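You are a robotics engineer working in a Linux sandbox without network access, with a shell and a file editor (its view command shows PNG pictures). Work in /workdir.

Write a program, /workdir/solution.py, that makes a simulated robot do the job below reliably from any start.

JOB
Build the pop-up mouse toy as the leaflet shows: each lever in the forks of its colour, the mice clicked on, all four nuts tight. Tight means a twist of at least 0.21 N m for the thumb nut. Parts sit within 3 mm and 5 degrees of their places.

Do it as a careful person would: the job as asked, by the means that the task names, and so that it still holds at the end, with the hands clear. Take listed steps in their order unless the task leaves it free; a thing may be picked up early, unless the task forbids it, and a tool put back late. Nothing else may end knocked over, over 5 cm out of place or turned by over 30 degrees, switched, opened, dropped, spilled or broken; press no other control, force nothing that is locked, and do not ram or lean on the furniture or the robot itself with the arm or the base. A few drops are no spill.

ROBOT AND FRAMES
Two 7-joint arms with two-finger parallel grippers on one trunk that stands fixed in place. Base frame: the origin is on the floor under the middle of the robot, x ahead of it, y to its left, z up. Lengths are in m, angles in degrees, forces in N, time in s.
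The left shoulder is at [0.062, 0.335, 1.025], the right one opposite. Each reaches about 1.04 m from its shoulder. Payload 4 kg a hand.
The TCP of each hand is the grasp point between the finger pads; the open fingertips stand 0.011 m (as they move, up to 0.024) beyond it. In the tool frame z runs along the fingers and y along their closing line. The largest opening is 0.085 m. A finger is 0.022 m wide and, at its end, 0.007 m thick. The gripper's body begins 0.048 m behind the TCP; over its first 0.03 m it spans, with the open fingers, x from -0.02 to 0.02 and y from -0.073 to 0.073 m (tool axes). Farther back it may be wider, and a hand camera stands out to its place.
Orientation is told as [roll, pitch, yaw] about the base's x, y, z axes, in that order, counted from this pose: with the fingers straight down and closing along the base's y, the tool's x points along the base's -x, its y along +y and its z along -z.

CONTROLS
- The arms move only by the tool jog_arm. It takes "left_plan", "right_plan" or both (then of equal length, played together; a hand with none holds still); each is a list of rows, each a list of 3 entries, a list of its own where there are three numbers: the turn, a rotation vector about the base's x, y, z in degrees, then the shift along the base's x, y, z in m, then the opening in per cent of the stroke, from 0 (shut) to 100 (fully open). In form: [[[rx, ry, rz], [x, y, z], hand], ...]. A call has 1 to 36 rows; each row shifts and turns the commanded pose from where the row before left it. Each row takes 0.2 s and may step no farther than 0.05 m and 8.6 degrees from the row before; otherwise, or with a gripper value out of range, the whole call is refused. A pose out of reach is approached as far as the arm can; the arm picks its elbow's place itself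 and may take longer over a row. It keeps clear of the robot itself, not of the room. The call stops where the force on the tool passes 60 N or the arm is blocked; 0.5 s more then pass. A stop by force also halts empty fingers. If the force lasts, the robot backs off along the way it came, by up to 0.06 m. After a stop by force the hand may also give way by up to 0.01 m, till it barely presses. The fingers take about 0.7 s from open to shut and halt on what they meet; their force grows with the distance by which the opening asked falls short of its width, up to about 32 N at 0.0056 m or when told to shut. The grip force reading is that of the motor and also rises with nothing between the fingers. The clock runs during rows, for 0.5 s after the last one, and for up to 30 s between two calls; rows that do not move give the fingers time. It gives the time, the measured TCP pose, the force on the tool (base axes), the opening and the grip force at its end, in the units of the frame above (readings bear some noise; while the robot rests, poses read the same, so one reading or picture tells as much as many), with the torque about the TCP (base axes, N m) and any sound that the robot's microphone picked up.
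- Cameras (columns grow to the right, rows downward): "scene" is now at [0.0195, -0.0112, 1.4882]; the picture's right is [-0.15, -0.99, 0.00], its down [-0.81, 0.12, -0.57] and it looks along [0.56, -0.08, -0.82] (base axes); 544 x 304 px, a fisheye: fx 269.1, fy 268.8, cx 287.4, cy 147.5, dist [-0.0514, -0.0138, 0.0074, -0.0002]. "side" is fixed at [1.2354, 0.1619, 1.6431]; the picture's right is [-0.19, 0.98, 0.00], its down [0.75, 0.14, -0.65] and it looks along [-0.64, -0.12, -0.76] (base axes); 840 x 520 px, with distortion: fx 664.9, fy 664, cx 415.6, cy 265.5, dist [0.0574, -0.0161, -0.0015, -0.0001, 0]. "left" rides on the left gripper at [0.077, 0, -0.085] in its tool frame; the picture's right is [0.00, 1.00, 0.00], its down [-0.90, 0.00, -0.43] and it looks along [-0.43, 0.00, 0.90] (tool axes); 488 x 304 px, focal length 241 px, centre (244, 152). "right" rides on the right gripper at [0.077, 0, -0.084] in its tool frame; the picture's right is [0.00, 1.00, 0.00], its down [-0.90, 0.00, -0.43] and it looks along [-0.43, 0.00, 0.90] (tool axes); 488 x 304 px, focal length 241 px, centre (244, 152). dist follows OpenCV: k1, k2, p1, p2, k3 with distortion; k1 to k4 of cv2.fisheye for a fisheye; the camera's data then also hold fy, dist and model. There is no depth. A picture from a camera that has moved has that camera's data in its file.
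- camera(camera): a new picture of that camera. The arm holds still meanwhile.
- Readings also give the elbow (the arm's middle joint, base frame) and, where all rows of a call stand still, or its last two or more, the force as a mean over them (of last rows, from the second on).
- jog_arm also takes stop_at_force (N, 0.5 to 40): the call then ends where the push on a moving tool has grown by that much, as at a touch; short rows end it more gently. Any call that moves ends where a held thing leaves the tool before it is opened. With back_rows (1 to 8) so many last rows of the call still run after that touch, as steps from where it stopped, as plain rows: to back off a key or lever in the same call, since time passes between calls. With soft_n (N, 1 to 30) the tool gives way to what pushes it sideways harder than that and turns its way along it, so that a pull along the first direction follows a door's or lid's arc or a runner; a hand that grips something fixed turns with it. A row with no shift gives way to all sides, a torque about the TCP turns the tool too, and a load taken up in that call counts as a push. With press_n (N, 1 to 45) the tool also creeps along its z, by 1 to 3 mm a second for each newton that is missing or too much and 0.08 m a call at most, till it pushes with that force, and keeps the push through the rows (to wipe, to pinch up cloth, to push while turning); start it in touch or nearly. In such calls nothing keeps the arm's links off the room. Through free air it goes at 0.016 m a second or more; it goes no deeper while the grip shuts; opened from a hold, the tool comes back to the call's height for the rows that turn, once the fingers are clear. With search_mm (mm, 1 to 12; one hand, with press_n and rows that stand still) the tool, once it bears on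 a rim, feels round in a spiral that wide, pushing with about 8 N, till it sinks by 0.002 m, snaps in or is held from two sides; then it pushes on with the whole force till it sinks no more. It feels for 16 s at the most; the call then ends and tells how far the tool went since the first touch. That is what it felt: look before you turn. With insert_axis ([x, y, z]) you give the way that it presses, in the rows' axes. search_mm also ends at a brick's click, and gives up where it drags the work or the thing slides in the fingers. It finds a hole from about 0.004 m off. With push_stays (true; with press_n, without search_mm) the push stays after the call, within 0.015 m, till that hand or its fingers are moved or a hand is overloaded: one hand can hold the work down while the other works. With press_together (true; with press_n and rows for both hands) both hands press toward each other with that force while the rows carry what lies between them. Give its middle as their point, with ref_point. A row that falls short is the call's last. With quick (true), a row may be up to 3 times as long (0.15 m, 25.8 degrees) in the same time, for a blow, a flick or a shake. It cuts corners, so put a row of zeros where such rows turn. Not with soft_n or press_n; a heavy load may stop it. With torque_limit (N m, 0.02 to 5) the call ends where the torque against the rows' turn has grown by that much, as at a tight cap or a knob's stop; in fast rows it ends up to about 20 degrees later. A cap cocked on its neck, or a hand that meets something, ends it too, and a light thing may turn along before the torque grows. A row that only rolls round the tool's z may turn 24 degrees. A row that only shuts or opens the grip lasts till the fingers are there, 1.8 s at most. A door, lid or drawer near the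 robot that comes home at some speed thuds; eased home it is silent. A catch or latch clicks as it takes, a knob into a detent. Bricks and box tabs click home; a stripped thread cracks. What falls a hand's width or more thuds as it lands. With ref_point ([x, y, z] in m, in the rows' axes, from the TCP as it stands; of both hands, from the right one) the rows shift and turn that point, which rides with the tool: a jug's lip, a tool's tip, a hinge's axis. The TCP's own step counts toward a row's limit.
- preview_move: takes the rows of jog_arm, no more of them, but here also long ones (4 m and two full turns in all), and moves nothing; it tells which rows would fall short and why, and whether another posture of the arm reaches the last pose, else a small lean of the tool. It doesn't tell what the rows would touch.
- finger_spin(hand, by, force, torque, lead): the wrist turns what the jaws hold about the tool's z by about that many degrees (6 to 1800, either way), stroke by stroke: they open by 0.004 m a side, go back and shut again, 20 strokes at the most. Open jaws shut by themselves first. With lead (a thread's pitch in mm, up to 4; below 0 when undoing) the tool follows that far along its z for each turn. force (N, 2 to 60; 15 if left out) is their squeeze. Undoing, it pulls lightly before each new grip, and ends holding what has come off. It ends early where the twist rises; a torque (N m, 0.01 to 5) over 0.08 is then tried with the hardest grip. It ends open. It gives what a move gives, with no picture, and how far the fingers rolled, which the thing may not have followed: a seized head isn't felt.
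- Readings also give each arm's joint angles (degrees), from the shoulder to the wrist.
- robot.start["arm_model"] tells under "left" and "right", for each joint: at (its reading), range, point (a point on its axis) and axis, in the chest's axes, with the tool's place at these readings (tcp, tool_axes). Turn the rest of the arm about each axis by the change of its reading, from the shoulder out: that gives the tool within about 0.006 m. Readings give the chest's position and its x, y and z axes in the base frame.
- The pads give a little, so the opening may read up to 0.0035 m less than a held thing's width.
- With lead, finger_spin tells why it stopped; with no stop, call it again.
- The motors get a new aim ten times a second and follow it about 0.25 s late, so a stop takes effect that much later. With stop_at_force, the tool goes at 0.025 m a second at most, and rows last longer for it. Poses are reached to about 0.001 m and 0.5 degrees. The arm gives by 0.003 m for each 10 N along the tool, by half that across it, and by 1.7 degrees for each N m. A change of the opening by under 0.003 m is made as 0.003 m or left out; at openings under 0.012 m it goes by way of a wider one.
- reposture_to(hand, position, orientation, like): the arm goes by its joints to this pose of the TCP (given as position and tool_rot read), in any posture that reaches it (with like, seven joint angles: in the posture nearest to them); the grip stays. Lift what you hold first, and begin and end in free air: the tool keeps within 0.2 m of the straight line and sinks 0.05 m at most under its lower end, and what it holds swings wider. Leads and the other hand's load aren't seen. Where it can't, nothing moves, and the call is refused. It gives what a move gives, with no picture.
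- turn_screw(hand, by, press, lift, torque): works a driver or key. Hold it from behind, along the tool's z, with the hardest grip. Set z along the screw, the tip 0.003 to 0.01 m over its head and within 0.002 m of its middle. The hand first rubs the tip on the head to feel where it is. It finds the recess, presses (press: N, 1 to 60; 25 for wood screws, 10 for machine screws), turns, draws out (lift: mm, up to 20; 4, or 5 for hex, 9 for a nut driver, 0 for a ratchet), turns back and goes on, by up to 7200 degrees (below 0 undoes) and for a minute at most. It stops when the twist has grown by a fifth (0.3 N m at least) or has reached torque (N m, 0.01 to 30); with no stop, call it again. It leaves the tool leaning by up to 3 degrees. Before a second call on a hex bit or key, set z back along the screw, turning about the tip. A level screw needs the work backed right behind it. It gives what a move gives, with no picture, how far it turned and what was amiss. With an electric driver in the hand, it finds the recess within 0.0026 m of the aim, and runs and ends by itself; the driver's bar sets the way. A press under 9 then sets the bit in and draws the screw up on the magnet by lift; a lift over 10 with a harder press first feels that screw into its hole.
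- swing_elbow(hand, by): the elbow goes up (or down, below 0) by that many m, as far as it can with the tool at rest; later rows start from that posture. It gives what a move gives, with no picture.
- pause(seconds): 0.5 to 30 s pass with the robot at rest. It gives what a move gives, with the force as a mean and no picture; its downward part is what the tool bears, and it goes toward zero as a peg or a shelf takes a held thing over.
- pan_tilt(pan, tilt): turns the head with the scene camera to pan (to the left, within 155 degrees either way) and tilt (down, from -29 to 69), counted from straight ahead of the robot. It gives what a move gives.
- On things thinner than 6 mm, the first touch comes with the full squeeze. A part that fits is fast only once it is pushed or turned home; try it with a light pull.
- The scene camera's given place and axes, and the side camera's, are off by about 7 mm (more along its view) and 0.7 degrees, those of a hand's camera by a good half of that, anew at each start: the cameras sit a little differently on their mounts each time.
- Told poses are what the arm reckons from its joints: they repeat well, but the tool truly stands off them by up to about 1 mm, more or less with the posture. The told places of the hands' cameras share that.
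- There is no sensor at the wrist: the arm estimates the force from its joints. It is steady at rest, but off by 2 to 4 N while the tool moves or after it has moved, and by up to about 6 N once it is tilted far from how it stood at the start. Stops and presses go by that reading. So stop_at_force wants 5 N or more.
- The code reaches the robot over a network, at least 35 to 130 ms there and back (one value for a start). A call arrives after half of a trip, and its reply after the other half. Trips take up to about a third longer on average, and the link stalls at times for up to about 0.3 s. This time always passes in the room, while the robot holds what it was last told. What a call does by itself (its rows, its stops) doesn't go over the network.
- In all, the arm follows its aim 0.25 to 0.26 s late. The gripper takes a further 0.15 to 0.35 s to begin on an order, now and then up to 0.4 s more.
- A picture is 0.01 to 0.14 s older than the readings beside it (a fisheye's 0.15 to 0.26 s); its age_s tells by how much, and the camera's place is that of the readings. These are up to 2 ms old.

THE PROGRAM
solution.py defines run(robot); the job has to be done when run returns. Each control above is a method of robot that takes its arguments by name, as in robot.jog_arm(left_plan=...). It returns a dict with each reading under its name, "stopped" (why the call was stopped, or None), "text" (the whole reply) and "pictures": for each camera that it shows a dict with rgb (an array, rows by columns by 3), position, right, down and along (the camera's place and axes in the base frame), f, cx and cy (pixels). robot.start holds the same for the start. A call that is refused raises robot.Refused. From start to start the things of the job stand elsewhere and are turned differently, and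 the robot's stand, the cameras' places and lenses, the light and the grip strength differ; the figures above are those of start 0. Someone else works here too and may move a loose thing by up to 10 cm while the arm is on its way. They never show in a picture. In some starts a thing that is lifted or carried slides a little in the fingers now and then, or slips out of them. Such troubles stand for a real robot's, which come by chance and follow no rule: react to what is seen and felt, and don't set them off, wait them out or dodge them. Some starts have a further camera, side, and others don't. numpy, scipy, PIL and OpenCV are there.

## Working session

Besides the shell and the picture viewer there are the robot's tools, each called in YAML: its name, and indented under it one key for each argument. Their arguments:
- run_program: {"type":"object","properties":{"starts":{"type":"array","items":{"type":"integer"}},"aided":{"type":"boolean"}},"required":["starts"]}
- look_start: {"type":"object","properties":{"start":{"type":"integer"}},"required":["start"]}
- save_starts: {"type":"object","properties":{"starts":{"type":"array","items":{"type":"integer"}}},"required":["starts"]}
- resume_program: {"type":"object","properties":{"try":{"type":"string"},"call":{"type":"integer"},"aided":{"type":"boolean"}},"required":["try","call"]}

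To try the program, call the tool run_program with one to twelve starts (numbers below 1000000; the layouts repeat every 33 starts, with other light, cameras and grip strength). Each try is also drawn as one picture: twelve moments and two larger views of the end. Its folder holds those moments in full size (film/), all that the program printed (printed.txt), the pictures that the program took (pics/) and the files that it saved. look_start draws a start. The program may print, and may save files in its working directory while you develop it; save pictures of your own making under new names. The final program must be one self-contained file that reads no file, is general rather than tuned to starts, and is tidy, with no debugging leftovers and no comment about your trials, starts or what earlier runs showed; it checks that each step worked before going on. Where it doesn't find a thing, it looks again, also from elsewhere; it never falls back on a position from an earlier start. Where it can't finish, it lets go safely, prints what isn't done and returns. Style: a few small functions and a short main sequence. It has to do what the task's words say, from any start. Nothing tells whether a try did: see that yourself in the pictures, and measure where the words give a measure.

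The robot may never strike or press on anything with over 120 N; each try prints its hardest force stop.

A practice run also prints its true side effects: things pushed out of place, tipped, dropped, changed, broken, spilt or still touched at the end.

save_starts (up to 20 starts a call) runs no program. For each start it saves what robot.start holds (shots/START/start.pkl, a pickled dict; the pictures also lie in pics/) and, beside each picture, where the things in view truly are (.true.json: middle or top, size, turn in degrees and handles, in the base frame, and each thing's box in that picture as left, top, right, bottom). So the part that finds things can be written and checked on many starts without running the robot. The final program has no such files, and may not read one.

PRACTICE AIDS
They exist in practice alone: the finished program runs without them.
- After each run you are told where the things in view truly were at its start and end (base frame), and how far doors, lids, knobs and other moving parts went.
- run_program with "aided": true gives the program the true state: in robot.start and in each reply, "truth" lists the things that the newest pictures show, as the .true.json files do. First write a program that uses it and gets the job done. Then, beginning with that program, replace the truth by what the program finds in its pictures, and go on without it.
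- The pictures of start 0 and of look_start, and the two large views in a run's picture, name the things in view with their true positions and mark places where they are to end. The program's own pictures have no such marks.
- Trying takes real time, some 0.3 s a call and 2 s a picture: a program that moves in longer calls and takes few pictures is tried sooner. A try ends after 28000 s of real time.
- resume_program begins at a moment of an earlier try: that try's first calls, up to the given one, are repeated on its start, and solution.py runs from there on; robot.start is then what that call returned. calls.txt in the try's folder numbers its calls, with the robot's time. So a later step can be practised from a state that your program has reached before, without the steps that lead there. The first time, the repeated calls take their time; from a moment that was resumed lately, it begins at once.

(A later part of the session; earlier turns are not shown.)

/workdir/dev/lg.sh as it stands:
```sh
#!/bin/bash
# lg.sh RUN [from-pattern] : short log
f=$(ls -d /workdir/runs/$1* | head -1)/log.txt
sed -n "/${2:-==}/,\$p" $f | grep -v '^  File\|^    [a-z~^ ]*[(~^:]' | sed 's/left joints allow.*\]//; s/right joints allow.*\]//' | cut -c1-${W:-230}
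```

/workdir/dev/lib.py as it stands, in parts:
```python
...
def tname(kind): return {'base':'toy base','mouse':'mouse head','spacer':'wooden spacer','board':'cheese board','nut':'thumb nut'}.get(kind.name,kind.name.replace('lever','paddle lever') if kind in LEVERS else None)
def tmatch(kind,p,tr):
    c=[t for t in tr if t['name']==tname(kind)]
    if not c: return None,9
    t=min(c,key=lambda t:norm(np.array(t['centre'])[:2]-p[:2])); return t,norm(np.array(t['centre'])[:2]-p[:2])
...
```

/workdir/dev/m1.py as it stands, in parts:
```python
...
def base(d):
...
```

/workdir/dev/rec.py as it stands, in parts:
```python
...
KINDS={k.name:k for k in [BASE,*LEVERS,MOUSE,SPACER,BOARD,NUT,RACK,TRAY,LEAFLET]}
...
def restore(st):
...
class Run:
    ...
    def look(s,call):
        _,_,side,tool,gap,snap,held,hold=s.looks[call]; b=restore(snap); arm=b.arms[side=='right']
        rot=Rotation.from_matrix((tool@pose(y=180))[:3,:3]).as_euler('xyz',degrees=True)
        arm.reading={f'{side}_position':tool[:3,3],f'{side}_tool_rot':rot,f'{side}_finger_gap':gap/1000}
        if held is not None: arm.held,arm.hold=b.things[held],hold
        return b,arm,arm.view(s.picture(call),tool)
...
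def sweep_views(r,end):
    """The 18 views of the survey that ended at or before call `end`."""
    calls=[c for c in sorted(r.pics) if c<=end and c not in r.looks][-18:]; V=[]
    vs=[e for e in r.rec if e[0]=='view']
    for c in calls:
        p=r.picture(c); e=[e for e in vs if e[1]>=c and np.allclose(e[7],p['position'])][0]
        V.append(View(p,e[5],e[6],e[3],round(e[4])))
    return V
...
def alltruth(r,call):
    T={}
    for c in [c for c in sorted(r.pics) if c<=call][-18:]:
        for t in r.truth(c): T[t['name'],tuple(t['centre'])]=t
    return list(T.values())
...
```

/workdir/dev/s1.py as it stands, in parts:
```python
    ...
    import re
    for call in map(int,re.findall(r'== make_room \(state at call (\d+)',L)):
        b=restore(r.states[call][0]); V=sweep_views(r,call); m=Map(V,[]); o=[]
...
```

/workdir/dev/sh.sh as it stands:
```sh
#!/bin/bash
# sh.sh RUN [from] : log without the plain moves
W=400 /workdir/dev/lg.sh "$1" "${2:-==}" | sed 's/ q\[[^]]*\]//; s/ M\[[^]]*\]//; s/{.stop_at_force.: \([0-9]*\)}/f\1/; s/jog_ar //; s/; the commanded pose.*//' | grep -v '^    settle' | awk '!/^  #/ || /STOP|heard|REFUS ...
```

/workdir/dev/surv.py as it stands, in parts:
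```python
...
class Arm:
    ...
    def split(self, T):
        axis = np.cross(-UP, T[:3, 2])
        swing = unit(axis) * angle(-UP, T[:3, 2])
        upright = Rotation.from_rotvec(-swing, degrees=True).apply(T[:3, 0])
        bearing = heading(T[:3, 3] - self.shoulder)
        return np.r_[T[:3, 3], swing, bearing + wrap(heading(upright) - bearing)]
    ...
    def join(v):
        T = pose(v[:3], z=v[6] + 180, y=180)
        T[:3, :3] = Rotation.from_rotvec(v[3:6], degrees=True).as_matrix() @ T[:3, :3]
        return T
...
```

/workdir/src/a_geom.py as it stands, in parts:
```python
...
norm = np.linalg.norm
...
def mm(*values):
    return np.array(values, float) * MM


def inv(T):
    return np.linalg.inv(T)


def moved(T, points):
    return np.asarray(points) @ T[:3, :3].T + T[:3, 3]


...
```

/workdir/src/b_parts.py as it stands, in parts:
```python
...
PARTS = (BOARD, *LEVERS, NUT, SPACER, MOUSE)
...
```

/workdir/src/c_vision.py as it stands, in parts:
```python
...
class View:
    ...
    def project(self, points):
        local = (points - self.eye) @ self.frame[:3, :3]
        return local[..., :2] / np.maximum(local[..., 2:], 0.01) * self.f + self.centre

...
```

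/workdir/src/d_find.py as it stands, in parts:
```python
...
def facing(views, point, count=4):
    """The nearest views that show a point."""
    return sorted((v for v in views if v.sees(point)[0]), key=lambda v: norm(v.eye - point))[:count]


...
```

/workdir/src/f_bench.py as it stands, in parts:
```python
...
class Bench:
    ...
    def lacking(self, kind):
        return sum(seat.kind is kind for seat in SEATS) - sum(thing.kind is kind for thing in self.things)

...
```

run_program:
  starts: [145,146,147,148]
  aided: true

```text
start 145: the program ran to its end; ended at 2118 s after 1054 calls; force stops 0; side effects: toy mouse4 on the floor; picture: runs/023_start145/film.png
truly, at the start (base frame, m): toy base middle [0.639, -0.075, 0.795], turned -96.0 degrees; red paddle lever middle [0.654, 0.183, 0.78], turned -90.0 degrees; green paddle lever middle [0.701, 0.372, 0.775], turned -157.0 degrees; blue paddle lever middle [0.654, 0.119, 0.78], turned -90.0 degrees; white paddle lever middle [0.654, 0.247, 0.78], turned -90.0 degrees; wooden spacer middle [0.473, -0.595, 0.778], turned -43.0 degrees; wooden spacer middle [0.59, -0.363, 0.783], turned -90.0 degrees; wooden spacer middle [0.59, -0.427, 0.783], turned -90.0 degrees; wooden spacer middle [0.602, -0.514, 0.783], turned -147.0 degrees; cheese board middle [0.685, -0.395, 0.775], turned -90.0 degrees; mouse head middle [0.605, 0.291, 0.767], turned -153.0 degrees; mouse head middle [0.52, 0.247, 0.768], turned -90.0 degrees; mouse head middle [0.791, 0.058, 0.76], turned 18.0 degrees; mouse head middle [0.463, -0.021, 0.76], turned -171.0 degrees; thumb nut middle [0.478, -0.109, 0.757], turned 125.0 degrees; thumb nut middle [0.71, -0.244, 0.757], turned -177.0 degrees
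truly, at the end (base frame, m): toy base middle [0.62, -0.074, 0.795], turned -96.0 degrees; red paddle lever middle [0.594, -0.002, 0.795], turned -96.0 degrees; green paddle lever middle [0.589, -0.048, 0.795], turned -97.0 degrees; blue paddle lever middle [0.584, -0.093, 0.795], turned -95.0 degrees; white paddle lever middle [0.579, -0.138, 0.795], turned -96.0 degrees; wooden spacer middle [0.473, -0.595, 0.778], turned -43.0 degrees; wooden spacer middle [0.59, -0.363, 0.783], turned -90.0 degrees; wooden spacer middle [0.59, -0.427, 0.783], turned -90.0 degrees; wooden spacer middle [0.602, -0.514, 0.783], turned -147.0 degrees; cheese board middle [0.685, -0.395, 0.775], turned -90.0 degrees; mouse head middle [0.644, -0.055, 0.815], turned -98.0 degrees; mouse head middle [0.64, -0.099, 0.815], turned -95.0 degrees; mouse head middle [0.65, -0.008, 0.815], turned -96.0 degrees; mouse head middle [0.232, 0.016, 0.014], turned 11.0 degrees; thumb nut middle [0.519, 0.188, 0.762], turned 58.0 degrees; thumb nut middle [0.71, -0.244, 0.757], turned -177.0 degrees
Looking over the table again: chaos: the held thing left the tool.
Looking over the table again: chaos: the held thing left the tool.
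Looking over the table again: stopped in row 4 (left hand): the held thing left the tool; the commanded pose is now the measured one.
Looking over the table again: chaos: the held thing left the tool.
Looking over the table again: the mouse is not where it was.
Looking over the table again: no way to move the mouse.
Looking over the table again: chaos: the held thing left the tool.
Looking over the table again: the mouse is not where it was.
Looking over the table again: no mouse is to be seen.
Looking over the table again: no way to move the mouse.
Looking over the table again: no mouse is to be seen.
Looking over the table again: no mouse is to be seen.
Looking over the table again: the mouse is not where it was.
Looking over the table again: no mouse is to be seen.
Looking over the table again: no mouse is to be seen.
Looking over the table again: no mouse is to be seen.
Not fitted: mouse on the white lever, rear left spacer, rear right spacer, front left spacer, front right spacer, cheese board, rear left nut, rear right nut, front left nut, front right nut

start 146: the program ran to its end; ended at 1029 s after 530 calls; force stops 0; side effects: none; picture: runs/023_start146/film.png
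truly, at the start (base frame, m): toy base middle [0.62, 0.004, 0.795], turned -79.0 degrees; red paddle lever middle [0.654, 0.283, 0.78], turned -90.0 degrees; green paddle lever middle [0.501, 0.269, 0.776], turned 57.0 degrees; blue paddle lever middle [0.654, 0.219, 0.78], turned -90.0 degrees; white paddle lever middle [0.654, 0.347, 0.78], turned -90.0 degrees; wooden spacer middle [0.55, -0.396, 0.783], turned -134.0 degrees; wooden spacer middle [0.59, -0.263, 0.783], turned -90.0 degrees; wooden spacer middle [0.59, -0.327, 0.783], turned -90.0 degrees; wooden spacer middle [0.44, -0.314, 0.778], turned -118.0 degrees; cheese board middle [0.685, -0.295, 0.775], turned -90.0 degrees; mouse head middle [0.571, 0.491, 0.76], turned 137.0 degrees; mouse head middle [0.52, 0.347, 0.768], turned -90.0 degrees; mouse head middle [0.485, 0.504, 0.76], turned 69.0 degrees; mouse head middle [0.633, 0.513, 0.76], turned 124.0 degrees; thumb nut middle [0.498, -0.234, 0.762], turned -23.0 degrees; thumb nut middle [0.475, -0.149, 0.76], turned 143.0 degrees
truly, at the end (base frame, m): toy base middle [0.62, 0.004, 0.795], turned -79.0 degrees; red paddle lever middle [0.574, 0.066, 0.795], turned -79.0 degrees; green paddle lever middle [0.582, 0.02, 0.795], turned -79.0 degrees; blue paddle lever middle [0.591, -0.024, 0.795], turned -80.0 degrees; white paddle lever middle [0.6, -0.069, 0.795], turned -80.0 degrees; wooden spacer middle [0.55, -0.396, 0.783], turned -134.0 degrees; wooden spacer middle [0.59, -0.263, 0.783], turned -90.0 degrees; wooden spacer middle [0.59, -0.327, 0.783], turned -90.0 degrees; wooden spacer middle [0.44, -0.314, 0.778], turned -118.0 degrees; cheese board middle [0.685, -0.295, 0.775], turned -90.0 degrees; mouse head middle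 [0.512, -0.015, 0.76], turned -44.0 degrees; mouse head middle [0.629, 0.076, 0.815], turned -80.0 degrees; mouse head middle [0.485, 0.504, 0.76], turned 69.0 degrees; mouse head middle [0.633, 0.513, 0.76], turned 124.0 degrees; thumb nut middle [0.498, -0.234, 0.762], turned -23.0 degrees; thumb nut middle [0.475, -0.149, 0.76], turned 143.0 degrees
Looking over the table again: chaos: the held thing left the tool.
Looking over the table again: chaos: the held thing left the tool.
Looking over the table again: no way to move the mouse.
Looking over the table again: no way to move the mouse.
Looking over the table again: no way to move the mouse.
Looking over the table again: no way to move the mouse.
Looking over the table again: no way to move the mouse.
Looking over the table again: no way to move the mouse.
Looking over the table again: the mouse is not where it was.
Not fitted: mouse on the green lever, mouse on the blue lever, mouse on the white lever, rear left spacer, rear right spacer, front left spacer, front right spacer, cheese board, rear left nut, rear right nut, front left nut, front right nut

start 147: the program ran to its end; ended at 2454 s after 1189 calls; force stops 0; side effects: none; picture: runs/023_start147/film.png
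truly, at the start (base frame, m): toy base middle [0.704, 0.108, 0.795], turned -89.0 degrees; red paddle lever middle [0.704, 0.383, 0.78], turned -90.0 degrees; green paddle lever middle [0.699, 0.563, 0.776], turned 157.0 degrees; blue paddle lever middle [0.651, 0.292, 0.777], turned -110.0 degrees; white paddle lever middle [0.704, 0.447, 0.78], turned -90.0 degrees; wooden spacer middle [0.636, -0.044, 0.778], turned 97.0 degrees; wooden spacer middle [0.64, -0.163, 0.783], turned -90.0 degrees; wooden spacer middle [0.64, -0.227, 0.783], turned -90.0 degrees; wooden spacer middle [0.62, -0.312, 0.783], turned 140.0 degrees; cheese board middle [0.735, -0.195, 0.775], turned -90.0 degrees; mouse head middle [0.535, 0.502, 0.765], turned 52.0 degrees; mouse head middle [0.57, 0.447, 0.768], turned -90.0 degrees; mouse head middle [0.54, 0.618, 0.76], turned 149.0 degrees; mouse head middle [0.61, 0.359, 0.765], turned 0.0 degrees; thumb nut middle [0.571, 0.091, 0.757], turned -126.0 degrees; thumb nut middle [0.62, -0.097, 0.762], turned 76.0 degrees
truly, at the end (base frame, m): toy base middle [0.622, 0.107, 0.795], turned -89.0 degrees; red paddle lever middle [0.587, 0.175, 0.795], turned -89.0 degrees; green paddle lever middle [0.588, 0.13, 0.795], turned -89.0 degrees; blue paddle lever middle [0.589, 0.083, 0.795], turned -89.0 degrees; white paddle lever middle [0.59, 0.037, 0.795], turned -89.0 degrees; wooden spacer middle [0.671, 0.212, 0.792], turned 98.0 degrees; wooden spacer middle [0.603, 0.21, 0.792], turned 126.0 degrees; wooden spacer middle [0.675, 0.004, 0.792], turned -81.0 degrees; wooden spacer middle [0.606, 0.003, 0.792], turned -152.0 degrees; cheese board middle [0.639, 0.107, 0.824], turned -89.0 degrees; mouse head middle [0.645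, 0.084, 0.815], turned -90.0 degrees; mouse head middle [0.644, 0.13, 0.815], turned -88.0 degrees; mouse head middle [0.646, 0.038, 0.815], turned -90.0 degrees; mouse head middle [0.643, 0.176, 0.814], turned -89.0 degrees; thumb nut middle [0.671, 0.212, 0.842], turned -150.0 degrees; thumb nut middle [0.674, 0.004, 0.842], turned 121.0 degrees
Looking over the table again: chaos: the held thing left the tool.
Looking over the table again: chaos: the held thing left the tool.
Looking over the table again: no way to move the mouse.
Looking over the table again: chaos: the held thing left the tool.
Looking over the table again: the right arm fell short.
Looking over the table again: the right arm fell short.
Looking over the table again: chaos: the held thing left the tool.
Looking over the table again: chaos: the held thing left the tool.
Looking over the table again: no way to move the spacer.
Looking over the table again: chaos: the held thing left the tool.
Looking over the table again: chaos: the held thing left the tool.
Looking over the table again: chaos: the held thing left the tool.
Looking over the table again: chaos: the held thing left the tool.
The toy is built.

start 148: the program ran to its end; ended at 2878 s after 1424 calls; force stops 0; side effects: none; picture: runs/023_start148/film.png
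truly, at the start (base frame, m): toy base middle [0.686, -0.07, 0.795], turned -91.0 degrees; red paddle lever middle [0.704, 0.183, 0.78], turned -90.0 degrees; green paddle lever middle [0.568, 0.369, 0.775], turned 36.0 degrees; blue paddle lever middle [0.704, 0.119, 0.78], turned -90.0 degrees; white paddle lever middle [0.704, 0.247, 0.78], turned -90.0 degrees; wooden spacer middle [0.722, -0.553, 0.778], turned -51.0 degrees; wooden spacer middle [0.64, -0.363, 0.783], turned -90.0 degrees; wooden spacer middle [0.64, -0.427, 0.783], turned -90.0 degrees; wooden spacer middle [0.501, -0.39, 0.778], turned 29.0 degrees; cheese board middle [0.735, -0.395, 0.775], turned -90.0 degrees; mouse head middle [0.741, 0.391, 0.76], turned 75.0 degrees; mouse head middle [0.57, 0.247, 0.768], turned -90.0 degrees; mouse head middle [0.573, -0.096, 0.76], turned -154.0 degrees; mouse head middle [0.523, -0.018, 0.761], turned -171.0 degrees; thumb nut middle [0.576, -0.379, 0.762], turned -65.0 degrees; thumb nut middle [0.608, -0.541, 0.76], turned -177.0 degrees
truly, at the end (base frame, m): toy base middle [0.632, -0.066, 0.795], turned -89.0 degrees; red paddle lever middle [0.597, 0.002, 0.795], turned -91.0 degrees; green paddle lever middle [0.597, -0.044, 0.795], turned -89.0 degrees; blue paddle lever middle [0.598, -0.09, 0.795], turned -90.0 degrees; white paddle lever middle [0.599, -0.135, 0.795], turned -89.0 degrees; wooden spacer middle [0.615, -0.17, 0.792], turned -93.0 degrees; wooden spacer middle [0.681, 0.038, 0.792], turned -128.0 degrees; wooden spacer middle [0.682, -0.17, 0.792], turned -65.0 degrees; wooden spacer middle [0.613, 0.037, 0.792], turned 71.0 degrees; cheese board middle [0.648, -0.065, 0.824], turned -89.0 degrees; mouse head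 middle [0.655, -0.134, 0.815], turned -89.0 degrees; mouse head middle [0.653, 0.0, 0.815], turned -92.0 degrees; mouse head middle [0.654, -0.09, 0.814], turned -91.0 degrees; mouse head middle [0.653, -0.044, 0.815], turned -89.0 degrees; thumb nut middle [0.683, -0.17, 0.842], turned -15.0 degrees; thumb nut middle [0.615, -0.171, 0.842], turned 16.0 degrees
Looking over the table again: chaos: the held thing left the tool.
Looking over the table again: chaos: the held thing left the tool.
Looking over the table again: stopped in row 7 (left hand): the held thing left the tool; the commanded pose is now the measured one.
Looking over the table again: the blue lever has been tipped over and is to be found anew.
Looking over the table again: the fingers missed the blue lever.
Looking over the table again: chaos: the held thing left the tool.
Looking over the table again: the blue lever has been tipped over and is to be found anew.
Looking over the table again: chaos: the held thing left the tool.
Looking over the table again: chaos: the held thing left the tool.
Looking over the table again: chaos: the held thing left the tool.
Looking over the table again: chaos: the held thing left the tool.
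Looking over the table again: no way to move the mouse.
Looking over the table again: no way to move the mouse.
Looking over the table again: no way to move the mouse.
Looking over the table again: chaos: the held thing left the tool.
Looking over the table again: chaos: the held thing left the tool.
The toy is built.
```

```bash
cd /workdir/dev; W=210 ./sh.sh 023_start146 "== mouse on the green" | grep -v "^- \|^see_around\|make_room\|^== survey\|^!! build\|^!! approach" | sed 's/^survey \([0-9]*s\).*\(mouse[^;]*;[^;]*;[^;]*\)$/survey \1 \2/' | head -70; grep "^survey" ../runs/023_start146/log.txt | python3 -c "
import sys
for l in sys.stdin: print([p for p in l.strip().split('; ') if p.startswith('mouse')])"
```

```text
== mouse on the green lever (state at call 193, t346)
plan 0.6s mouse left w22 pick [579.4 493.9 778.9 180.0 4.7 7.6] lean 5 put [521.9 392.7 785.8 180.0 4.7 67.6] lean 5 final False
see_part mouse [583.5 492.8 762.7 -100.6 9.1 93.3] d[0.3 -1.6 0.4][6.6 0.6 -1.4] err[-0.9 0.7 0.2] yaw-133.7 tilt 100.5/103
plan 0.6s mouse left w22 pick [579.6 492.5 779.3 180.0 4.5 5.0] lean 5 put [522.1 392.6 785.8 180.0 4.5 65.0] lean 5 final False
plan 0.5s mouse right w22 pick [516.5 380.9 783.3 180.0 -35.6 64.7] lean 36 put [469.6 -88.9 775.4 180.0 40.0 120.0] lean 40 final True
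see_part mouse [522.8 395.1 766.1 -91.0 9.7 153.0] d[-1.0 -1.4 -1.9][28.0 75.4 6.9] err[-1.3 -2.1 0.9] yaw-131.0 tilt 91.0/103
plan 0.6s mouse right w22 pick [515.4 380.3 781.9 180.0 -36.0 63.2] lean 36 put [471.0 -91.3 776.5 180.0 30.0 120.0] lean 30 final True
  #213 t396 r 19  p[470.5 -91.1 806.0] r[0.1 -30.0 -60.0] F[0.9 0.9 1.1] g27.2  heard: thud
CHAOS mouse row 14/19
!! set_down: Mishap chaos: the held thing left the tool
survey 15s leaflet 0.69 [812.4 57.3 748.3 -0.1 -0.2 0.2]; lever tray 0.84 [609.7 316.1 748.7 0.6 -0.0 -0.1]; spacer tray 0.70 [608.6 -295.3 748.0 -0.2 0.2 0.0]; base 0.00 [619.2 5.4 748.1 0.2 0.4 11.1]; red lev
!! plan: Mishap no way to move the mouse
survey 10s leaflet 0.69 [813.3 58.1 748.6 -0.1 0.0 0.1]; lever tray 0.84 [609.6 316.5 747.9 0.5 0.0 -0.1]; spacer tray 0.67 [608.6 -295.4 748.5 -0.1 0.2 0.1]; base 0.00 [619.5 5.1 747.8 0.2 0.2 11.1]; red lever
!! plan: Mishap no way to move the mouse
survey 10s leaflet 0.60 [812.9 76.1 750.5 -0.1 -0.3 -0.1]; lever tray 0.84 [609.6 316.2 748.8 0.2 0.0 -0.1]; spacer tray 0.67 [608.5 -295.5 748.3 -0.0 0.1 0.1]; base 0.00 [619.1 5.4 748.3 0.5 0.2 11.1]; red lev
!! plan: Mishap no way to move the mouse
survey 9s leaflet 0.64 [813.1 77.2 748.9 -0.2 -0.3 -0.1]; lever tray 0.85 [609.8 316.5 749.0 0.5 -0.1 -0.2]; spacer tray 0.69 [608.7 -295.1 748.6 -0.1 0.1 0.1]; base 0.00 [618.8 4.6 748.9 -0.1 0.6 11.2]; red le
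!! plan: Mishap no way to move the mouse
survey 11s leaflet 0.63 [813.3 59.3 749.9 0.3 -0.2 -0.1]; lever tray 0.84 [609.9 316.4 748.6 0.7 0.0 -0.1]; spacer tray 0.71 [608.6 -295.4 748.2 -0.2 0.2 0.1]; base 0.00 [619.2 5.6 747.7 0.2 0.4 11.1]; red leve
!! plan: Mishap no way to move the mouse
survey 11s leaflet 0.64 [813.0 60.4 748.2 -0.3 -0.1 0.0]; lever tray 0.85 [609.4 316.3 748.0 0.6 0.1 -0.1]; spacer tray 0.67 [608.5 -295.5 748.7 -0.1 0.2 0.0]; base 0.00 [618.9 4.9 747.8 0.1 0.3 11.2]; red leve
!! plan: Mishap no way to move the mouse
survey 10s leaflet 0.54 [812.8 65.0 748.0 -0.4 -0.9 0.3]; lever tray 0.84 [609.6 316.3 748.7 0.3 -0.3 -0.1]; spacer tray 0.66 [608.5 -295.3 748.3 0.0 0.2 0.0]; base 0.00 [619.2 5.4 748.4 0.5 0.2 11.1]; red leve
plan 1.3s mouse left w22 pick [519.6 -7.5 778.7 -173.0 12.7 50.5] lean 14 put [570.6 368.4 785.7 -173.0 12.7 50.5] lean 14 final False
!! see_part: Mishap the mouse is not where it was
END t1029 calls 530 pics 186 cpu 300
['mouse 0.66 [584.1 494.3 763.8 -101.7 8.1 94.9]', 'mouse 0.65 [491.6 495.6 762.0 -96.4 14.9 30.0]', 'mouse 0.63 [520.4 348.4 756.5 -0.0 -0.5 -1.5]', 'mouse 0.62 [629.5 502.1 762.5 -101.6 -21.0 -14.0]']
['mouse 0.67 [583.2 494.4 762.3 -100.7 15.8 94.7]', 'mouse 0.64 [490.8 495.7 761.5 -95.7 15.1 29.0]', 'mouse 0.62 [519.7 348.4 755.7 0.0 -0.1 -0.8]', 'mouse 0.61 [629.9 502.1 762.3 -97.1 -12.1 -13.8]']
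['mouse 0.62 [627.7 77.2 799.1 1.3 -0.0 10.0]', 'mouse 0.64 [491.5 494.8 763.6 -98.9 20.5 28.1]', 'mouse 0.62 [629.5 501.8 763.9 101.1 -25.3 157.2]', 'mouse 0.61 [519.4 -4.6 759.0 -111.9 -67.3 160.4]']
['mouse 0.62 [627.9 76.8 798.9 1.3 -0.2 10.0]', 'mouse 0.63 [629.7 501.7 763.3 101.1 -23.8 157.8]', 'mouse 0.62 [490.8 494.9 763.0 -99.0 21.1 28.3]', 'mouse 0.58 [519.4 -4.8 758.6 -106.6 -64.4 155.4]']
['mouse 0.62 [627.6 76.8 799.8 1.6 -0.2 10.0]', 'mouse 0.64 [491.4 495.4 761.9 -97.8 10.4 29.1]', 'mouse 0.61 [519.2 -4.6 760.8 101.9 23.0 -35.4]', 'mouse 0.60 [629.3 502.2 762.1 -100.8 -20.5 -14.0]']
['mouse 0.62 [627.4 76.7 799.5 0.9 0.2 10.1]', 'mouse 0.63 [491.0 495.5 761.8 -96.0 11.2 29.3]', 'mouse 0.62 [628.8 501.5 762.8 -103.1 -8.7 -12.1]', 'mouse 0.61 [519.3 -5.0 759.3 -111.3 -67.1 159.6]']
['mouse 0.62 [627.8 77.4 798.8 1.2 -0.0 10.0]', 'mouse 0.64 [491.6 494.9 763.8 -100.0 20.3 28.7]', 'mouse 0.62 [519.4 -4.2 759.0 -110.0 -66.6 158.7]', 'mouse 0.61 [629.8 501.6 764.3 101.4 -25.7 157.6]']
['mouse 0.62 [627.4 76.7 798.8 1.2 -0.1 10.1]', 'mouse 0.63 [491.0 495.1 763.3 -98.8 20.3 28.1]', 'mouse 0.61 [629.6 501.5 763.5 101.8 -24.4 157.6]', 'mouse 0.58 [520.1 -5.6 758.1 -101.6 -67.5 147.9]']
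['mouse 0.62 [627.7 76.9 799.9 1.5 -0.2 10.0]', 'mouse 0.63 [518.7 -5.0 762.1 -118.0 -63.0 165.9]', 'mouse 0.62 [491.1 495.7 762.1 -95.4 17.1 30.2]', 'mouse 0.60 [629.4 502.2 762.5 -100.1 -20.9 -14.5]']
```

```bash
cd /workdir/dev; cat > crop.py <<'E'
# crop.py RUN CALL x y z [half]: the nearest survey views (or looks just before CALL) around a point
from rec import *
r=Run(sys.argv[1]); call=int(sys.argv[2]); p=mm(*map(float,sys.argv[3:6])); h=int(sys.argv[6]) if len(sys.argv)>6 else 60
V=facing(sweep_views(r,call),p,3)+[r.look(c)[2] for c in sorted(r.looks) if c>call][:1]; ims=[]
for v in V:
    q=v.project(p[None])[0].astype(int).clip(0,[487,303])+200
    ims.append(cv2.resize(cv2.copyMakeBorder(v.rgb[...,::-1].astype(np.uint8),200,200,200,200,0)[q[1]-h:q[1]+h,q[0]-h:q[0]+h],(360,360),interpolation=cv2.INTER_CUBIC))
cv2.imwrite(os.environ.get('O','/tmp/o.png'),np.hstack(ims))
E
export OMP_NUM_THREADS=1 OPENBLAS_NUM_THREADS=1; grep "== make_room" ../runs/023_start146/log.txt | tail -2; python crop.py 023_start146 518 512 -15 760;  W=210 ./sh.sh 023_start145 "== mouse on the white" | grep -v "^- \|^see_around\|^== mouse\|^== survey\|^!! build\|^!! approach" | cut -c1-170 | sed 's/^survey.*//' | grep . | head -70; grep "^survey" ../runs/023_start145/log.txt | python3 -c "
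import sys
for l in sys.stdin: print([p[6:] for p in l.strip().split('; ') if p.startswith('mouse') and float(p.split()[4])<795])"
```

```text
== make_room (state at call 478, t910)
== make_room (state at call 522, t998)
== make_room (state at call 780, t1503)
!! plan: Mishap no way to move the mouse
== make_room (state at call 824, t1598)
== make_room (state at call 868, t1690)
== make_room (state at call 912, t1783)
plan 0.5s mouse right w22 pick [821.3 -211.6 794.6 180.0 -12.9 -0.7] lean 13 put [517.3 252.3 787.4 180.0 -12.9 29.3] lean 13 final False
!! see_part: Mishap the mouse is not where it was
== make_room (state at call 960, t1883)
== make_room (state at call 1004, t1980)
== make_room (state at call 1048, t2074)
END t2118 calls 1054 pics 339 cpu 718
['0.63 [595.7 296.7 765.2 -81.4 13.6 -106.6]', '0.56 [780.9 65.7 759.6 99.8 -29.7 50.3]', '0.53 [469.5 -9.8 760.4 -99.6 5.1 148.1]', '0.53 [523.2 248.6 756.4 0.4 -2.8 -1.0]']
['0.64 [595.0 296.1 764.6 -81.2 15.6 -104.6]', '0.53 [522.8 247.8 757.0 -0.9 -1.4 -0.8]', '0.52 [781.3 66.2 761.3 -103.9 -12.2 -123.0]']
['0.64 [594.9 296.1 765.2 -82.6 14.1 -105.0]', '0.55 [781.8 66.1 761.7 -101.2 -12.5 -124.6]', '0.53 [522.8 248.2 755.4 -1.4 -1.4 -7.1]']
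['0.62 [595.7 297.0 764.4 -80.4 14.3 -106.8]', '0.56 [782.0 65.6 760.7 -99.9 -20.7 -122.2]', '0.52 [819.4 -251.2 763.9 -65.4 35.1 -77.4]', '0.51 [523.1 248.2 755.3 -1.5 -1.9 -10.0]']
['0.69 [591.1 283.8 764.2 -64.5 75.2 -85.7]', '0.60 [535.4 130.7 766.6 -100.5 55.5 -91.7]', '0.52 [523.0 248.6 755.9 1.0 -1.7 -3.9]']
['0.66 [591.4 284.9 763.4 -43.7 69.9 -64.4]', '0.56 [528.3 -139.3 785.6 132.4 34.0 -128.0]', '0.54 [522.6 247.6 756.4 -1.5 -0.4 -2.0]']
['0.64 [590.9 285.3 763.9 -62.7 71.5 -83.7]', '0.54 [522.7 248.7 755.0 -0.1 -2.9 -6.7]']
['0.62 [592.1 285.0 764.3 -23.2 71.9 -44.5]', '0.59 [557.6 61.9 758.9 -84.5 -9.3 -63.7]']
['0.66 [591.1 285.4 763.9 -54.3 75.7 -75.1]', '0.59 [550.3 63.3 760.4 96.7 -17.4 108.9]']
['0.50 [829.6 -247.2 769.3 156.2 -25.1 -17.9]']
[]
[]
['0.49 [820.4 -211.6 776.1 -81.6 18.6 -88.0]']
[]
[]
[]
```

View /tmp/o.png

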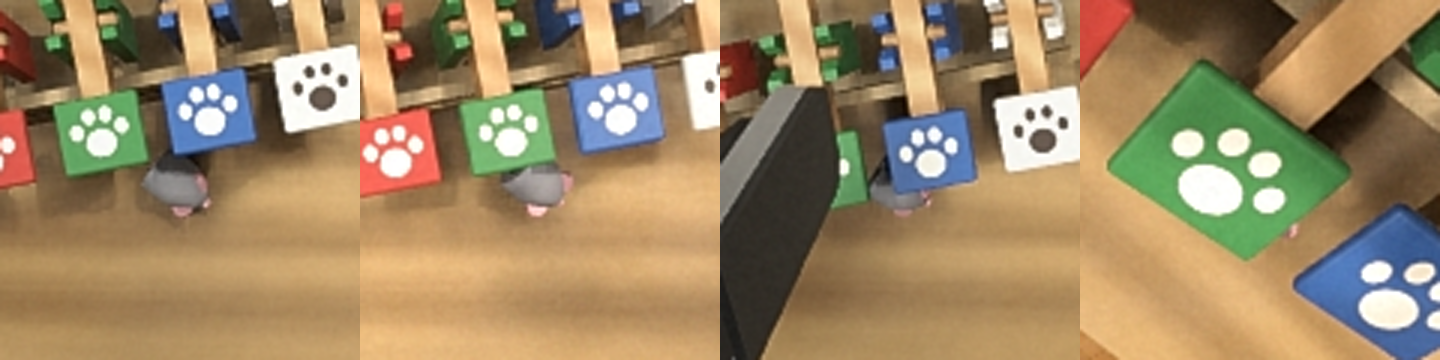

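```bash
cd /workdir/dev; cat > ev.py <<'E'
# ev.py RUN... : drops and mishaps, with where the part then truly lay
from rec import *
import re
for run in sys.argv[1:]:
    r=Run(run); print('##',run); last=''; step=''; kind=None
    for l in open(r.dir+'/log.txt'):
        l=l.rstrip()
        if l.startswith('  #'): last=l
        if l.startswith('plan '): kind=next(k for k in KINDS.values() if re.match(r'plan \S+ '+k.name+' ',l))
        if l.startswith('CHAOS') or (l.startswith('  #') and 'held thing left' in l): print(' ',l[:30] if l[0]=='C' else 'SLIP '+kind.name, re.sub(r' r\[.*','',last))
        if l.startswith('- nudge'): print('  nudge', re.sub(r' r\[.*','',last))
        if l.startswith('!!') and not re.match('!! (build|approach|make_room)',l) and 'held thing' not in l: print(' ',l[:110], last.split()[0])
        m=re.match(r'== make_room \(state at call (\d+)',l)
        if m and kind:
            c=int(m[1]); b=restore(r.states[c][0]); tr=[t for t in alltruth(r,c) if t['name']==tname(kind)]; o=[]
            prev=[t.middle for t in restore(r.states[min(r.states)][0]).loose]
            for t in b.loose:
                if min(norm(t.middle-p) for p in prev)>.008:
                    q,d=tmatch(t.kind,t.middle,alltruth(r,c)); o.append(f"{t.kind.name} {(t.middle*1000).round().astype(int)} base{(moved(inv(b.base.pose),t.middle)*1000).round().astype(int)} t{t.tilt:.0f}"+(f"/{q['tilt']} e{d*1000:.0f}" if q else ' ?'))
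            print(f'     @{c}','; '.join(o), 'LACK '+str([k.name for k in PARTS if b.lacking(k)]) if any(b.lacking(k) for k in PARTS) else '')
E
export OMP_NUM_THREADS=1 OPENBLAS_NUM_THREADS=1; python ev.py 023_start145 023_start146 023_start147 023_start148 | sed 's/  */ /g' | cut -c1-260
```

```text
## 023_start145
 CHAOS nut row 5/12 #53 t117 jog_ar r 10 p[476.4 32.6 848.2]
 @98 nut [557 -34 757] base[-87 32 7] t3/0 e0 LACK ['mouse']
 CHAOS nut row 5/14 #107 t228 jog_ar r 10 p[521.4 128.6 887.4]
 @152 nut [544 51 756] base[-109 116 6] t4/0 e3 LACK ['mouse']
 SLIP blue lever #249 t465 jog_ar l 10 p[667.1 94.4 888.1]
 @293 blue lever [674 123 780] base[ 33 202 32] t0/0 e2; nut [522 189 763] base[-126 251 15] t3/0 e3; mouse [ 832 -252 769] base[ 230 -153 19] t70/103 e312 
 CHAOS mouse row 9/13 #334 t627 jog_ar l 13 p[539.4 132.4 815.2]
 @379 mouse [604 279 766] base[-55 350 18] t84/88 e4; mouse [549 132 765] base[-93 198 17] t96/103 e4; nut [521 189 762] base[-127 251 14] t2/0 e3; mouse [ 831 -203 798] base[ 224 -105 48] t82/103 e440 
 !! see_part: Mishap the mouse is not where it was #422
 @467 nut [521 190 762] base[-127 252 13] t6/0 e2; mouse [604 281 767] base[-55 351 19] t76/85 e3; mouse [ 524 -129 778] base[-90 -65 28] t124/2 e175 
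 !! plan: Mishap no way to move the mouse #467
 @511 nut [522 190 763] base[-127 251 13] t4/0 e3; mouse [604 281 766] base[-55 351 17] t82/85 e3 LACK ['mouse']
 CHAOS mouse row 7/14 #520 t1006 jog_ar l 12 p[639.9 -55.7 887.0]
 @565 nut [522 189 764] base[-126 251 16] t3/0 e3; mouse [604 280 768] base[-54 351 22] t73/85 e3; mouse [570 68 760] base[-65 136 12] t85/85 e3 LACK ['mouse']
 nudge #566 t1104 jog_ar l 17 p[593.4 74.0 836.7]
 !! see_part: Mishap the mouse is not where it was #574
 @619 mouse [604 281 766] base[-55 351 18] t82/85 e3; mouse [563 68 759] base[-72 136 10] t96/103 e1; nut [521 189 763] base[-127 252 14] t2/0 e3 LACK ['mouse']
 nudge #620 t1218 jog_ar l 17 p[584.3 80.1 837.4]
 nudge #638 t1273 jog_ar l 16 p[573.8 74.9 838.6]
 @780 nut [522 189 762] base[-126 252 14] t3/0 e3; mouse [ 833 -254 758] base[ 231 -155 9] t146/1 e248 
 !! plan: Mishap no way to move the mouse #780
 @824 nut [522 190 762] base[-127 252 13] t3/0 e3 LACK ['mouse']
 @868 nut [522 189 763] base[-126 251 15] t3/0 e3 LACK ['mouse']
 @912 nut [521 190 762] base[-127 251 14] t2/0 e3; mouse [ 834 -212 778] base[ 228 -113 28] t82/1 e224 
 !! see_part: Mishap the mouse is not where it was #915
 @960 nut [521 190 762] base[-127 252 14] t7/0 e3 LACK ['mouse']
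 @1004 nut [522 190 763] base[-127 252 14] t5/0 e3 LACK ['mouse']
 @1048 nut [522 189 763] base[-126 251 15] t3/0 e3 LACK ['mouse']
## 023_start146
 CHAOS red lever row 7/10 #51 t111 jog_ar l 10 p[616.1 74.3 887.3]
 @96 red lever [573 66 794] base[-33 69 45] t1/0 e2 
 CHAOS mouse row 14/19 #213 t396 jog_ar r 19 p[470.5 -91.1 806.0]
 @258 mouse [511 -15 757] base[-110 1 8] t98/103 e1 
 !! plan: Mishap no way to move the mouse #258
 @302 mouse [511 -15 757] base[-111 1 9] t97/103 e1 
 !! plan: Mishap no way to move the mouse #302
 @346 mouse [511 -15 758] base[-110 1 9] t101/103 e1 
 !! plan: Mishap no way to move the mouse #346
 @390 mouse [511 -15 757] base[-110 1 7] t98/103 e1 
 !! plan: Mishap no way to move the mouse #390
 @434 mouse [511 -15 757] base[-110 1 9] t98/103 e1 
 !! plan: Mishap no way to move the mouse #434
 @478 mouse [511 -16 757] base[-110 1 9] t94/103 e1 
 !! plan: Mishap no way to move the mouse #478
 @522 mouse [510 -15 759] base[-111 1 10] t102/103 e2 
 !! see_part: Mishap the mouse is not where it was #523
## 023_start147
 CHAOS mouse row 8/18 #141 t276 jog_ar l 13 p[744.7 87.0 887.1]
 @186 nut [711 333 762] base[ 94 223 14] t4/0 e1; mouse [806 130 759] base[184 19 11] t108/103 e0 
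 CHAOS mouse row 8/24 #195 t398 jog_ar l 13 p[681.5 352.6 890.8]
 @240 nut [711 332 763] base[ 95 222 14] t1/0 e1; mouse [535 42 776] base[-87 -64 26] t92/103 e392; mouse [836 293 759] base[218 180 11] t103/103 e1 
 !! plan: Mishap no way to move the mouse #240
 @284 nut [711 332 762] base[ 94 222 14] t0/0 e1; mouse [836 294 760] base[218 181 13] t102/103 e1 
 CHAOS mouse row 13/25 #386 t755 jog_ar l 18 p[565.9 463.1 887.9]
 @431 nut [712 332 763] base[ 95 222 15] t2/0 e0; mouse [564 387 766] base[-51 280 17] t100/103 e1 
 @529 nut [711 332 762] base[ 94 223 14] t2/0 e1; mouse [607 402 765] base[ -9 294 16] t97/103 e2 
 @576 nut [711 332 762] base[ 95 222 14] t2/0 e1; mouse [607 402 764] base[ -9 294 15] t96/103 e2 
 CHAOS spacer row 0/12 #633 t1253 jog_ar l 5 p[646.3 34.3 918.9]
 @678 nut [711 332 762] base[ 94 222 14] t2/0 e1 
 CHAOS spacer row 5/10 #705 t1392 jog_ar r 10 p[672.0 3.1 917.6]
 @750 nut [712 332 763] base[ 95 222 15] t2/0 e0; spacer [704 -31 757] base[ 79 -141 9] t90/90 e1 
 !! plan: Mishap no way to move the spacer #750
 @794 nut [712 332 762] base[ 94 223 13] t2/0 e0; spacer [704 -32 759] base[ 79 -141 10] t89/90 e1 
 CHAOS spacer row 2/13 #871 t1730 jog_ar r 7 p[613.9 -154.4 917.8]
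 @916 nut [711 332 762] base[ 95 221 13] t2/0 e1 
 CHAOS board row 0/12 #944 t1864 jog_ar r 5 p[667.5 -104.0 883.5]
 @989 nut [711 332 762] base[ 95 222 14] t1/0 e1 
 CHAOS nut row 10/13 #1045 t2127 jog_ar r 13 p[583.7 -112.5 812.6]
 @1090 nut [ 574 -129 763] base[ -53 -235 14] t1/0 e167 
 CHAOS nut row 0/14 #1116 t2276 jog_ar l 5 p[520.9 -208.7 890.4]
 @1161 nut [ 505 -287 759] base[-125 -392 8] t23/0 e337 
## 023_start148
 CHAOS mouse row 9/18 #63 t142 jog_ar r 14 p[593.1 193.7 888.2]
 @108 mouse [708 295 769] base[ 14 366 20] t1/0 e2; mouse [647 212 768] base[-45 281 20] t100/127 e3 
 CHAOS red lever row 7/10 #142 t299 jog_ar l 10 p[653.9 -1.5 886.8]
 @187 red lever [601 -2 796] base[-34 67 48] t1/0 e1; nut [ 568 -474 762] base[ -56 -406 16] t4/23 e78; mouse [708 295 770] base[ 66 367 21] t0/0 e2; mouse [647 213 769] base[ 7 283 21] t105/127 e1 
 SLIP blue lever #231 t456 jog_ar l 11 p[664.4 -14.9 886.8]
 @275 nut [ 568 -474 761] base[ -57 -405 8] t4/23 e78; mouse [646 212 767] base[ 6 283 19] t114/127 e2; mouse [708 295 770] base[ 67 367 23] t0/0 e2; blue lever [661 67 763] base[ 24 138 14] t116/119 e1 
 @331 blue lever [566 167 769] base[-73 235 21] t80/79 e1; nut [ 567 -474 762] base[ -57 -406 15] t3/23 e78; mouse [645 213 765] base[ 5 282 17] t125/127 e2; mouse [708 295 769] base[ 66 367 22] t0/0 e2 
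 nudge #332 t662 jog_ar l 16 p[506.7 150.7 839.6]
 nudge #350 t719 jog_ar l 18 p[620.4 231.6 832.0]
 !! grip: Mishap the fingers missed the blue lever #365
 @409 blue lever [552 152 769] base[-88 220 20] t80/79 e1; nut [ 567 -475 761] base[ -57 -407 16] t7/23 e78; mouse [646 213 765] base[ 4 283 16] t126/127 e1; mouse [708 296 768] base[ 65 367 19] t1/0 e1 
 CHAOS blue lever row 12/20 #418 t860 jog_ar r 17 p[606.6 -344.5 902.0]
 @463 nut [ 568 -474 762] base[ -56 -406 16] t4/23 e78; nut [ 624 -285 761] base[ -4 -215 15] t2/0 e106; mouse [645 212 765] base[ 4 282 17] t125/127 e2; mouse [708 296 770] base[ 65 367 21] t0/0 e1; blue lever [ 546 -259 767] base[ -83 -191 20] t101/91 e1 
 @524 blue lever [ 600 -322 769] base[ -28 -253 17] t17/17 e1; nut [ 567 -474 762] base[ -57 -405 8] t5/23 e78; nut [ 623 -284 760] base[ -6 -214 8] t2/0 e106; mouse [645 212 764] base[ 6 283 17] t125/127 e2; mouse [708 295 769] base[ 67 367 23] t0/0 e2 
 CHAOS white lever row 7/15 #563 t1159 jog_ar l 12 p[644.8 -95.7 886.2]
 @608 white lever [599 88 778] base[-38 157 30] t16/15 e1; nut [ 623 -285 760] base[ -5 -215 13] t3/0 e105; nut [ 568 -475 762] base[ -57 -407 15] t4/23 e77; mouse [645 213 765] base[ 5 282 16] t126/127 e2; mouse [708 296 770] base[ 66 367 21] t0/0 e1 
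 CHAOS mouse row 14/29 #656 t1357 jog_ar r 19 p[580.7 161.0 889.6]
 @701 nut [ 567 -475 761] base[ -58 -407 15] t5/23 e78; nut [ 624 -285 761] base[ -6 -216 14] t3/0 e105; mouse [724 105 764] base[ 86 177 16] t126/127 e1; mouse [708 296 769] base[ 66 367 20] t2/0 e1 
 CHAOS mouse row 17/22 #723 t1504 jog_ar r 22 p[576.2 -311.3 811.2]
 @768 nut [ 568 -474 762] base[ -58 -405 11] t4/23 e78; nut [ 624 -285 761] base[ -6 -214 12] t2/0 e106; mouse [708 296 770] base[ 66 368 22] t1/0 e1; mouse [ 566 -303 769] base[ -63 -234 18] t2/0 e1 
 CHAOS mouse row 7/12 #775 t1600 jog_ar l 12 p[658.3 -1.3 886.3]
 @820 nut [ 623 -285 760] base[ -6 -215 7] t4/0 e105; nut [ 568 -474 762] base[ -58 -405 7] t4/23 e78; mouse [ 566 -303 768] base[ -63 -233 15] t2/0 e1; mouse [708 295 769] base[ 67 367 23] t0/0 e2; mouse [656 25 779] base[20 95 30] t1/0 e1 
 !! plan: Mishap no way to move the mouse #820
 @864 nut [ 624 -285 761] base[ -6 -216 15] t3/0 e105; nut [ 568 -475 762] base[ -59 -407 17] t5/23 e78; mouse [708 296 768] base[ 66 367 18] t1/0 e1; mouse [ 566 -303 768] base[ -63 -235 22] t1/0 e0; mouse [656 25 780] base[20 95 32] t0/0 e1 
 !! plan: Mishap no way to move the mouse #864
 @908 nut [ 567 -475 761] base[ -58 -407 16] t8/23 e78; nut [ 623 -285 761] base[ -6 -216 14] t4/0 e105; mouse [708 296 769] base[ 66 367 19] t1/0 e1; mouse [ 566 -303 768] base[ -63 -235 22] t2/0 e0; mouse [656 25 778] base[20 95 30] t2/0 e1 
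 !! plan: Mishap no way to move the mouse #908
 @952 nut [ 624 -285 761] base[ -6 -215 14] t2/0 e106; nut [ 568 -474 762] base[ -58 -406 15] t6/23 e78; mouse [708 296 770] base[ 66 367 21] t0/0 e1; mouse [ 566 -303 768] base[ -63 -234 21] t1/0 e0; mouse [656 24 780] base[20 95 31] t1/0 e2 
 CHAOS mouse row 0/11 #1075 t2126 jog_ar l 5 p[653.4 340.7 890.1]
 @1120 nut [ 567 -474 761] base[ -62 -405 8] t4/23 e78; nut [ 623 -285 760] base[ -8 -215 9] t3/0 e106 
 CHAOS nut row 3/9 #1279 t2502 jog_ar l 8 p[685.0 34.6 892.4]
 @1324 nut [610 211 763] base[-25 279 15] t1/0 e591; nut [ 567 -475 762] base[ -68 -406 14] t5/22 e78 
```

```bash
cd /workdir/dev; grep -n -B7 "approach: Mishap the right arm fell\|set_down: Mishap the right arm fell" ../runs/023_start147/log.txt | cut -c1-330; A=1 W=200 ./sh.sh 023_start148 "== make_room (state at call 331" | head -70 | grep -v "^  #"
```

```text
718-    settle mouse 0.64 0.4s
719-see_part mouse [619.2 406.8 771.9 -179.6 57.0 23.6] d[-0.9 -0.3 3.9][-58.7 -44.5 -29.0] err[-0.3 0.3 -0.5] yaw141.6 tilt 123.0/103
720-    settle lever tray 0.80 0.1s
721-see_around 0.1s lever tray d[-0.7 0.2 -0.1][-0.0 0.2 0.1]
722-plan 0.4s mouse right w22 pick [600.4 398.8 782.2 180.0 -48.0 23.2] lean 48 put [560.3 -126.7 778.9 180.0 50.0 120.0] lean 50 final True
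723-  #484 t956 jog_ar l 11  p[399.8 560.1 1000.0] r[-0.1 -0.1 -155.1] F[2.5 1.0 -1.2] M[-0.19 0.32 -0.02] g85.1 q[-9 18 34 96 -10 69 20]  
724-  #485 t962 jog_ar r 28  p[599.6 401.4 840.7] r[-0.3 48.4 -157.0] F[-0.4 0.0 1.8] M[-0.14 0.01 -0.12] g85.1 q[69 79 35 26 1 42 -50]  
725:!! approach: Mishap the right arm fell short
--
756-== make_room (state at call 529, t1026)
757-== mouse on the white lever (state at call 529, t1026)
758-- approach
759-plan 0.6s mouse right w22 pick [601.0 399.6 777.7 180.0 -52.4 22.4] lean 52 put [574.8 -192.0 782.1 180.0 20.0 -0.0] lean 20 final True
760-  #530 t1042 jog_ar r 1  p[400.1 -560.0 1000.2] r[-0.2 -0.1 155.2] F[0.0 -0.3 0.3] M[-0.12 0.02 -0.03] g85.1 q[95 -34 102 97 34 77 -24]  
761-  #531 t1048 repost r   p[400.8 -559.7 1000.0] r[0.1 0.1 155.0] F[0.3 -0.4 0.2] M[-0.04 0.06 0.05] g85.1 q[-4 18 40 97 -12 69 22]  
762-  #532 t1054 jog_ar r 28  p[599.9 402.5 837.5] r[-0.7 52.6 -157.9] F[-0.8 0.3 1.2] M[-0.30 -0.24 0.01] g85.1 q[73 79 42 32 -2 36 -54]  
763:!! approach: Mishap the right arm fell short
== make_room (state at call 331, t637)
== blue lever (state at call 331, t637)
- approach
plan 1.3s blue lever left w0 pick [506.6 151.0 789.9 180.0 0.0 -75.0] lean 0 put [522.1 155.1 789.9 180.0 0.0 -75.0] lean 0 final False
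see_part blue lever [571.6 155.2 768.4 -79.8 4.9 61.5] d[0.7 1.6 -0.1][0.3 0.5 0.1] err[0.5 0.4 0.5] yaw-22.5 tilt 79.9/79
see_around 0.6s lever tray d[0.4 2.0 0.3][0.2 -0.5 0.1] white lever d[3.5 5.1 -3.2][-0.1 0.3 -1.0] mouse d[-1.3 0.6 1.2][-0.1 -0.3 2.2]
plan 1.1s blue lever left w0 pick [503.3 132.0 787.8 180.0 0.0 -60.0] lean 0 put [517.2 140.0 787.8 180.0 0.0 -60.0] lean 0 final False
- nudge
- approach
plan 1.2s blue lever left w0 pick [636.1 233.6 801.8 180.0 0.0 135.0] lean 0 put [624.8 222.3 801.8 180.0 0.0 135.0] lean 0 final False
see_part blue lever [571.4 153.8 769.1 -81.0 5.0 61.3] d[-10.6 -7.4 0.7][-0.6 -1.0 -0.0] err[0.2 -1.0 1.0] yaw-22.7 tilt 81.0/79
see_around 0.7s lever tray d[0.4 -1.2 -0.1][0.1 0.3 -0.1] white lever d[-1.6 -4.9 0.9][0.4 0.1 1.2] mouse d[1.6 -0.1 -0.7][0.2 -0.6 -2.4] mouse d[0.7 0.1 -0.0][-0.1 -0.1 0.3]
plan 1.3s blue lever left w0 pick [507.1 151.2 788.5 180.0 0.0 -75.0] lean 0 put [522.6 155.4 788.5 180.0 0.0 -75.0] lean 0 final False
see_part blue lever [571.2 155.2 768.4 -79.7 5.0 61.4] d[-0.2 1.3 -0.7][0.7 1.1 -0.0] err[0.0 0.4 0.6] yaw-22.6 tilt 79.7/79
see_around 0.7s lever tray d[-0.7 1.3 -0.1][-0.1 -0.3 0.0] white lever d[2.1 6.2 -2.1][0.2 0.0 -1.1] mouse d[-2.6 -0.5 1.2][-0.2 0.2 2.0] mouse d[0.3 2.8 -1.7][-0.2 -0.3 -53.9]
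plan 0.2s blue lever right w12 pick [577.0 223.7 780.6 167.4 38.9 140.7] lean 41 put [666.0 -473.7 803.9 171.5 -6.2 48.5] lean 11 final True
see_part blue lever [566.2 159.4 768.8 -79.3 5.0 60.9] d[-5.0 4.2 0.4][0.2 0.4 -0.6] err[-4.8 4.6 1.1] yaw-23.1 tilt 79.3/79
see_around 0.7s lever tray d[0.3 -4.1 -4.1][0.3 0.8 -0.6] mouse d[-0.3 -0.3 -4.7][-0.2 -0.2 -2.7] mouse d[-0.3 -3.4 -0.8][0.3 0.8 53.1]
plan 1.2s blue lever left w0 pick [620.4 231.9 782.1 180.0 0.0 135.0] lean 0 put [604.8 216.3 782.1 180.0 0.0 135.0] lean 0 final False
- nudge
- approach
plan 1.2s blue lever left w0 pick [618.3 178.6 782.1 180.0 0.0 105.0] lean 0 put [602.8 174.5 782.1 180.0 0.0 105.0] lean 0 final False
see_part blue lever [557.0 136.6 769.4 -80.2 5.5 64.5] d[3.6 -10.1 0.6][-0.9 -0.6 3.7] err[0.2 -0.5 1.4] yaw-22.5 tilt 80.3/79
see_around 0.2s lever tray d[1.3 -0.7 1.5][-0.0 -1.2 0.8] mouse d[-0.8 0.8 2.8][0.3 0.1 1.2]
plan 0.2s blue lever right w12 pick [559.1 205.4 780.8 167.9 39.5 144.2] lean 41 put [636.7 117.0 803.9 171.4 -5.6 78.5] lean 10 final True
see_part blue lever [551.6 141.5 768.6 -79.5 4.8 64.4] d[-5.4 4.9 -0.8][1.0 0.4 -0.2] err[-5.2 4.4 0.9] yaw-22.6 tilt 79.5/79
see_around 0.2s lever tray d[-1.0 0.8 -1.5][-0.2 0.7 -0.9] mouse d[-0.2 -0.8 -2.5][0.5 -0.1 0.0]
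plan 0.2s blue lever right w12 pick [554.0 210.2 781.1 167.2 38.6 143.6] lean 40 put [636.7 124.7 803.9 171.5 -6.4 78.5] lean 11 final True
- grip
!! grip: Mishap the fingers missed the blue lever
!! build: Mishap the fingers missed the blue lever
- clear_hands
== survey
```

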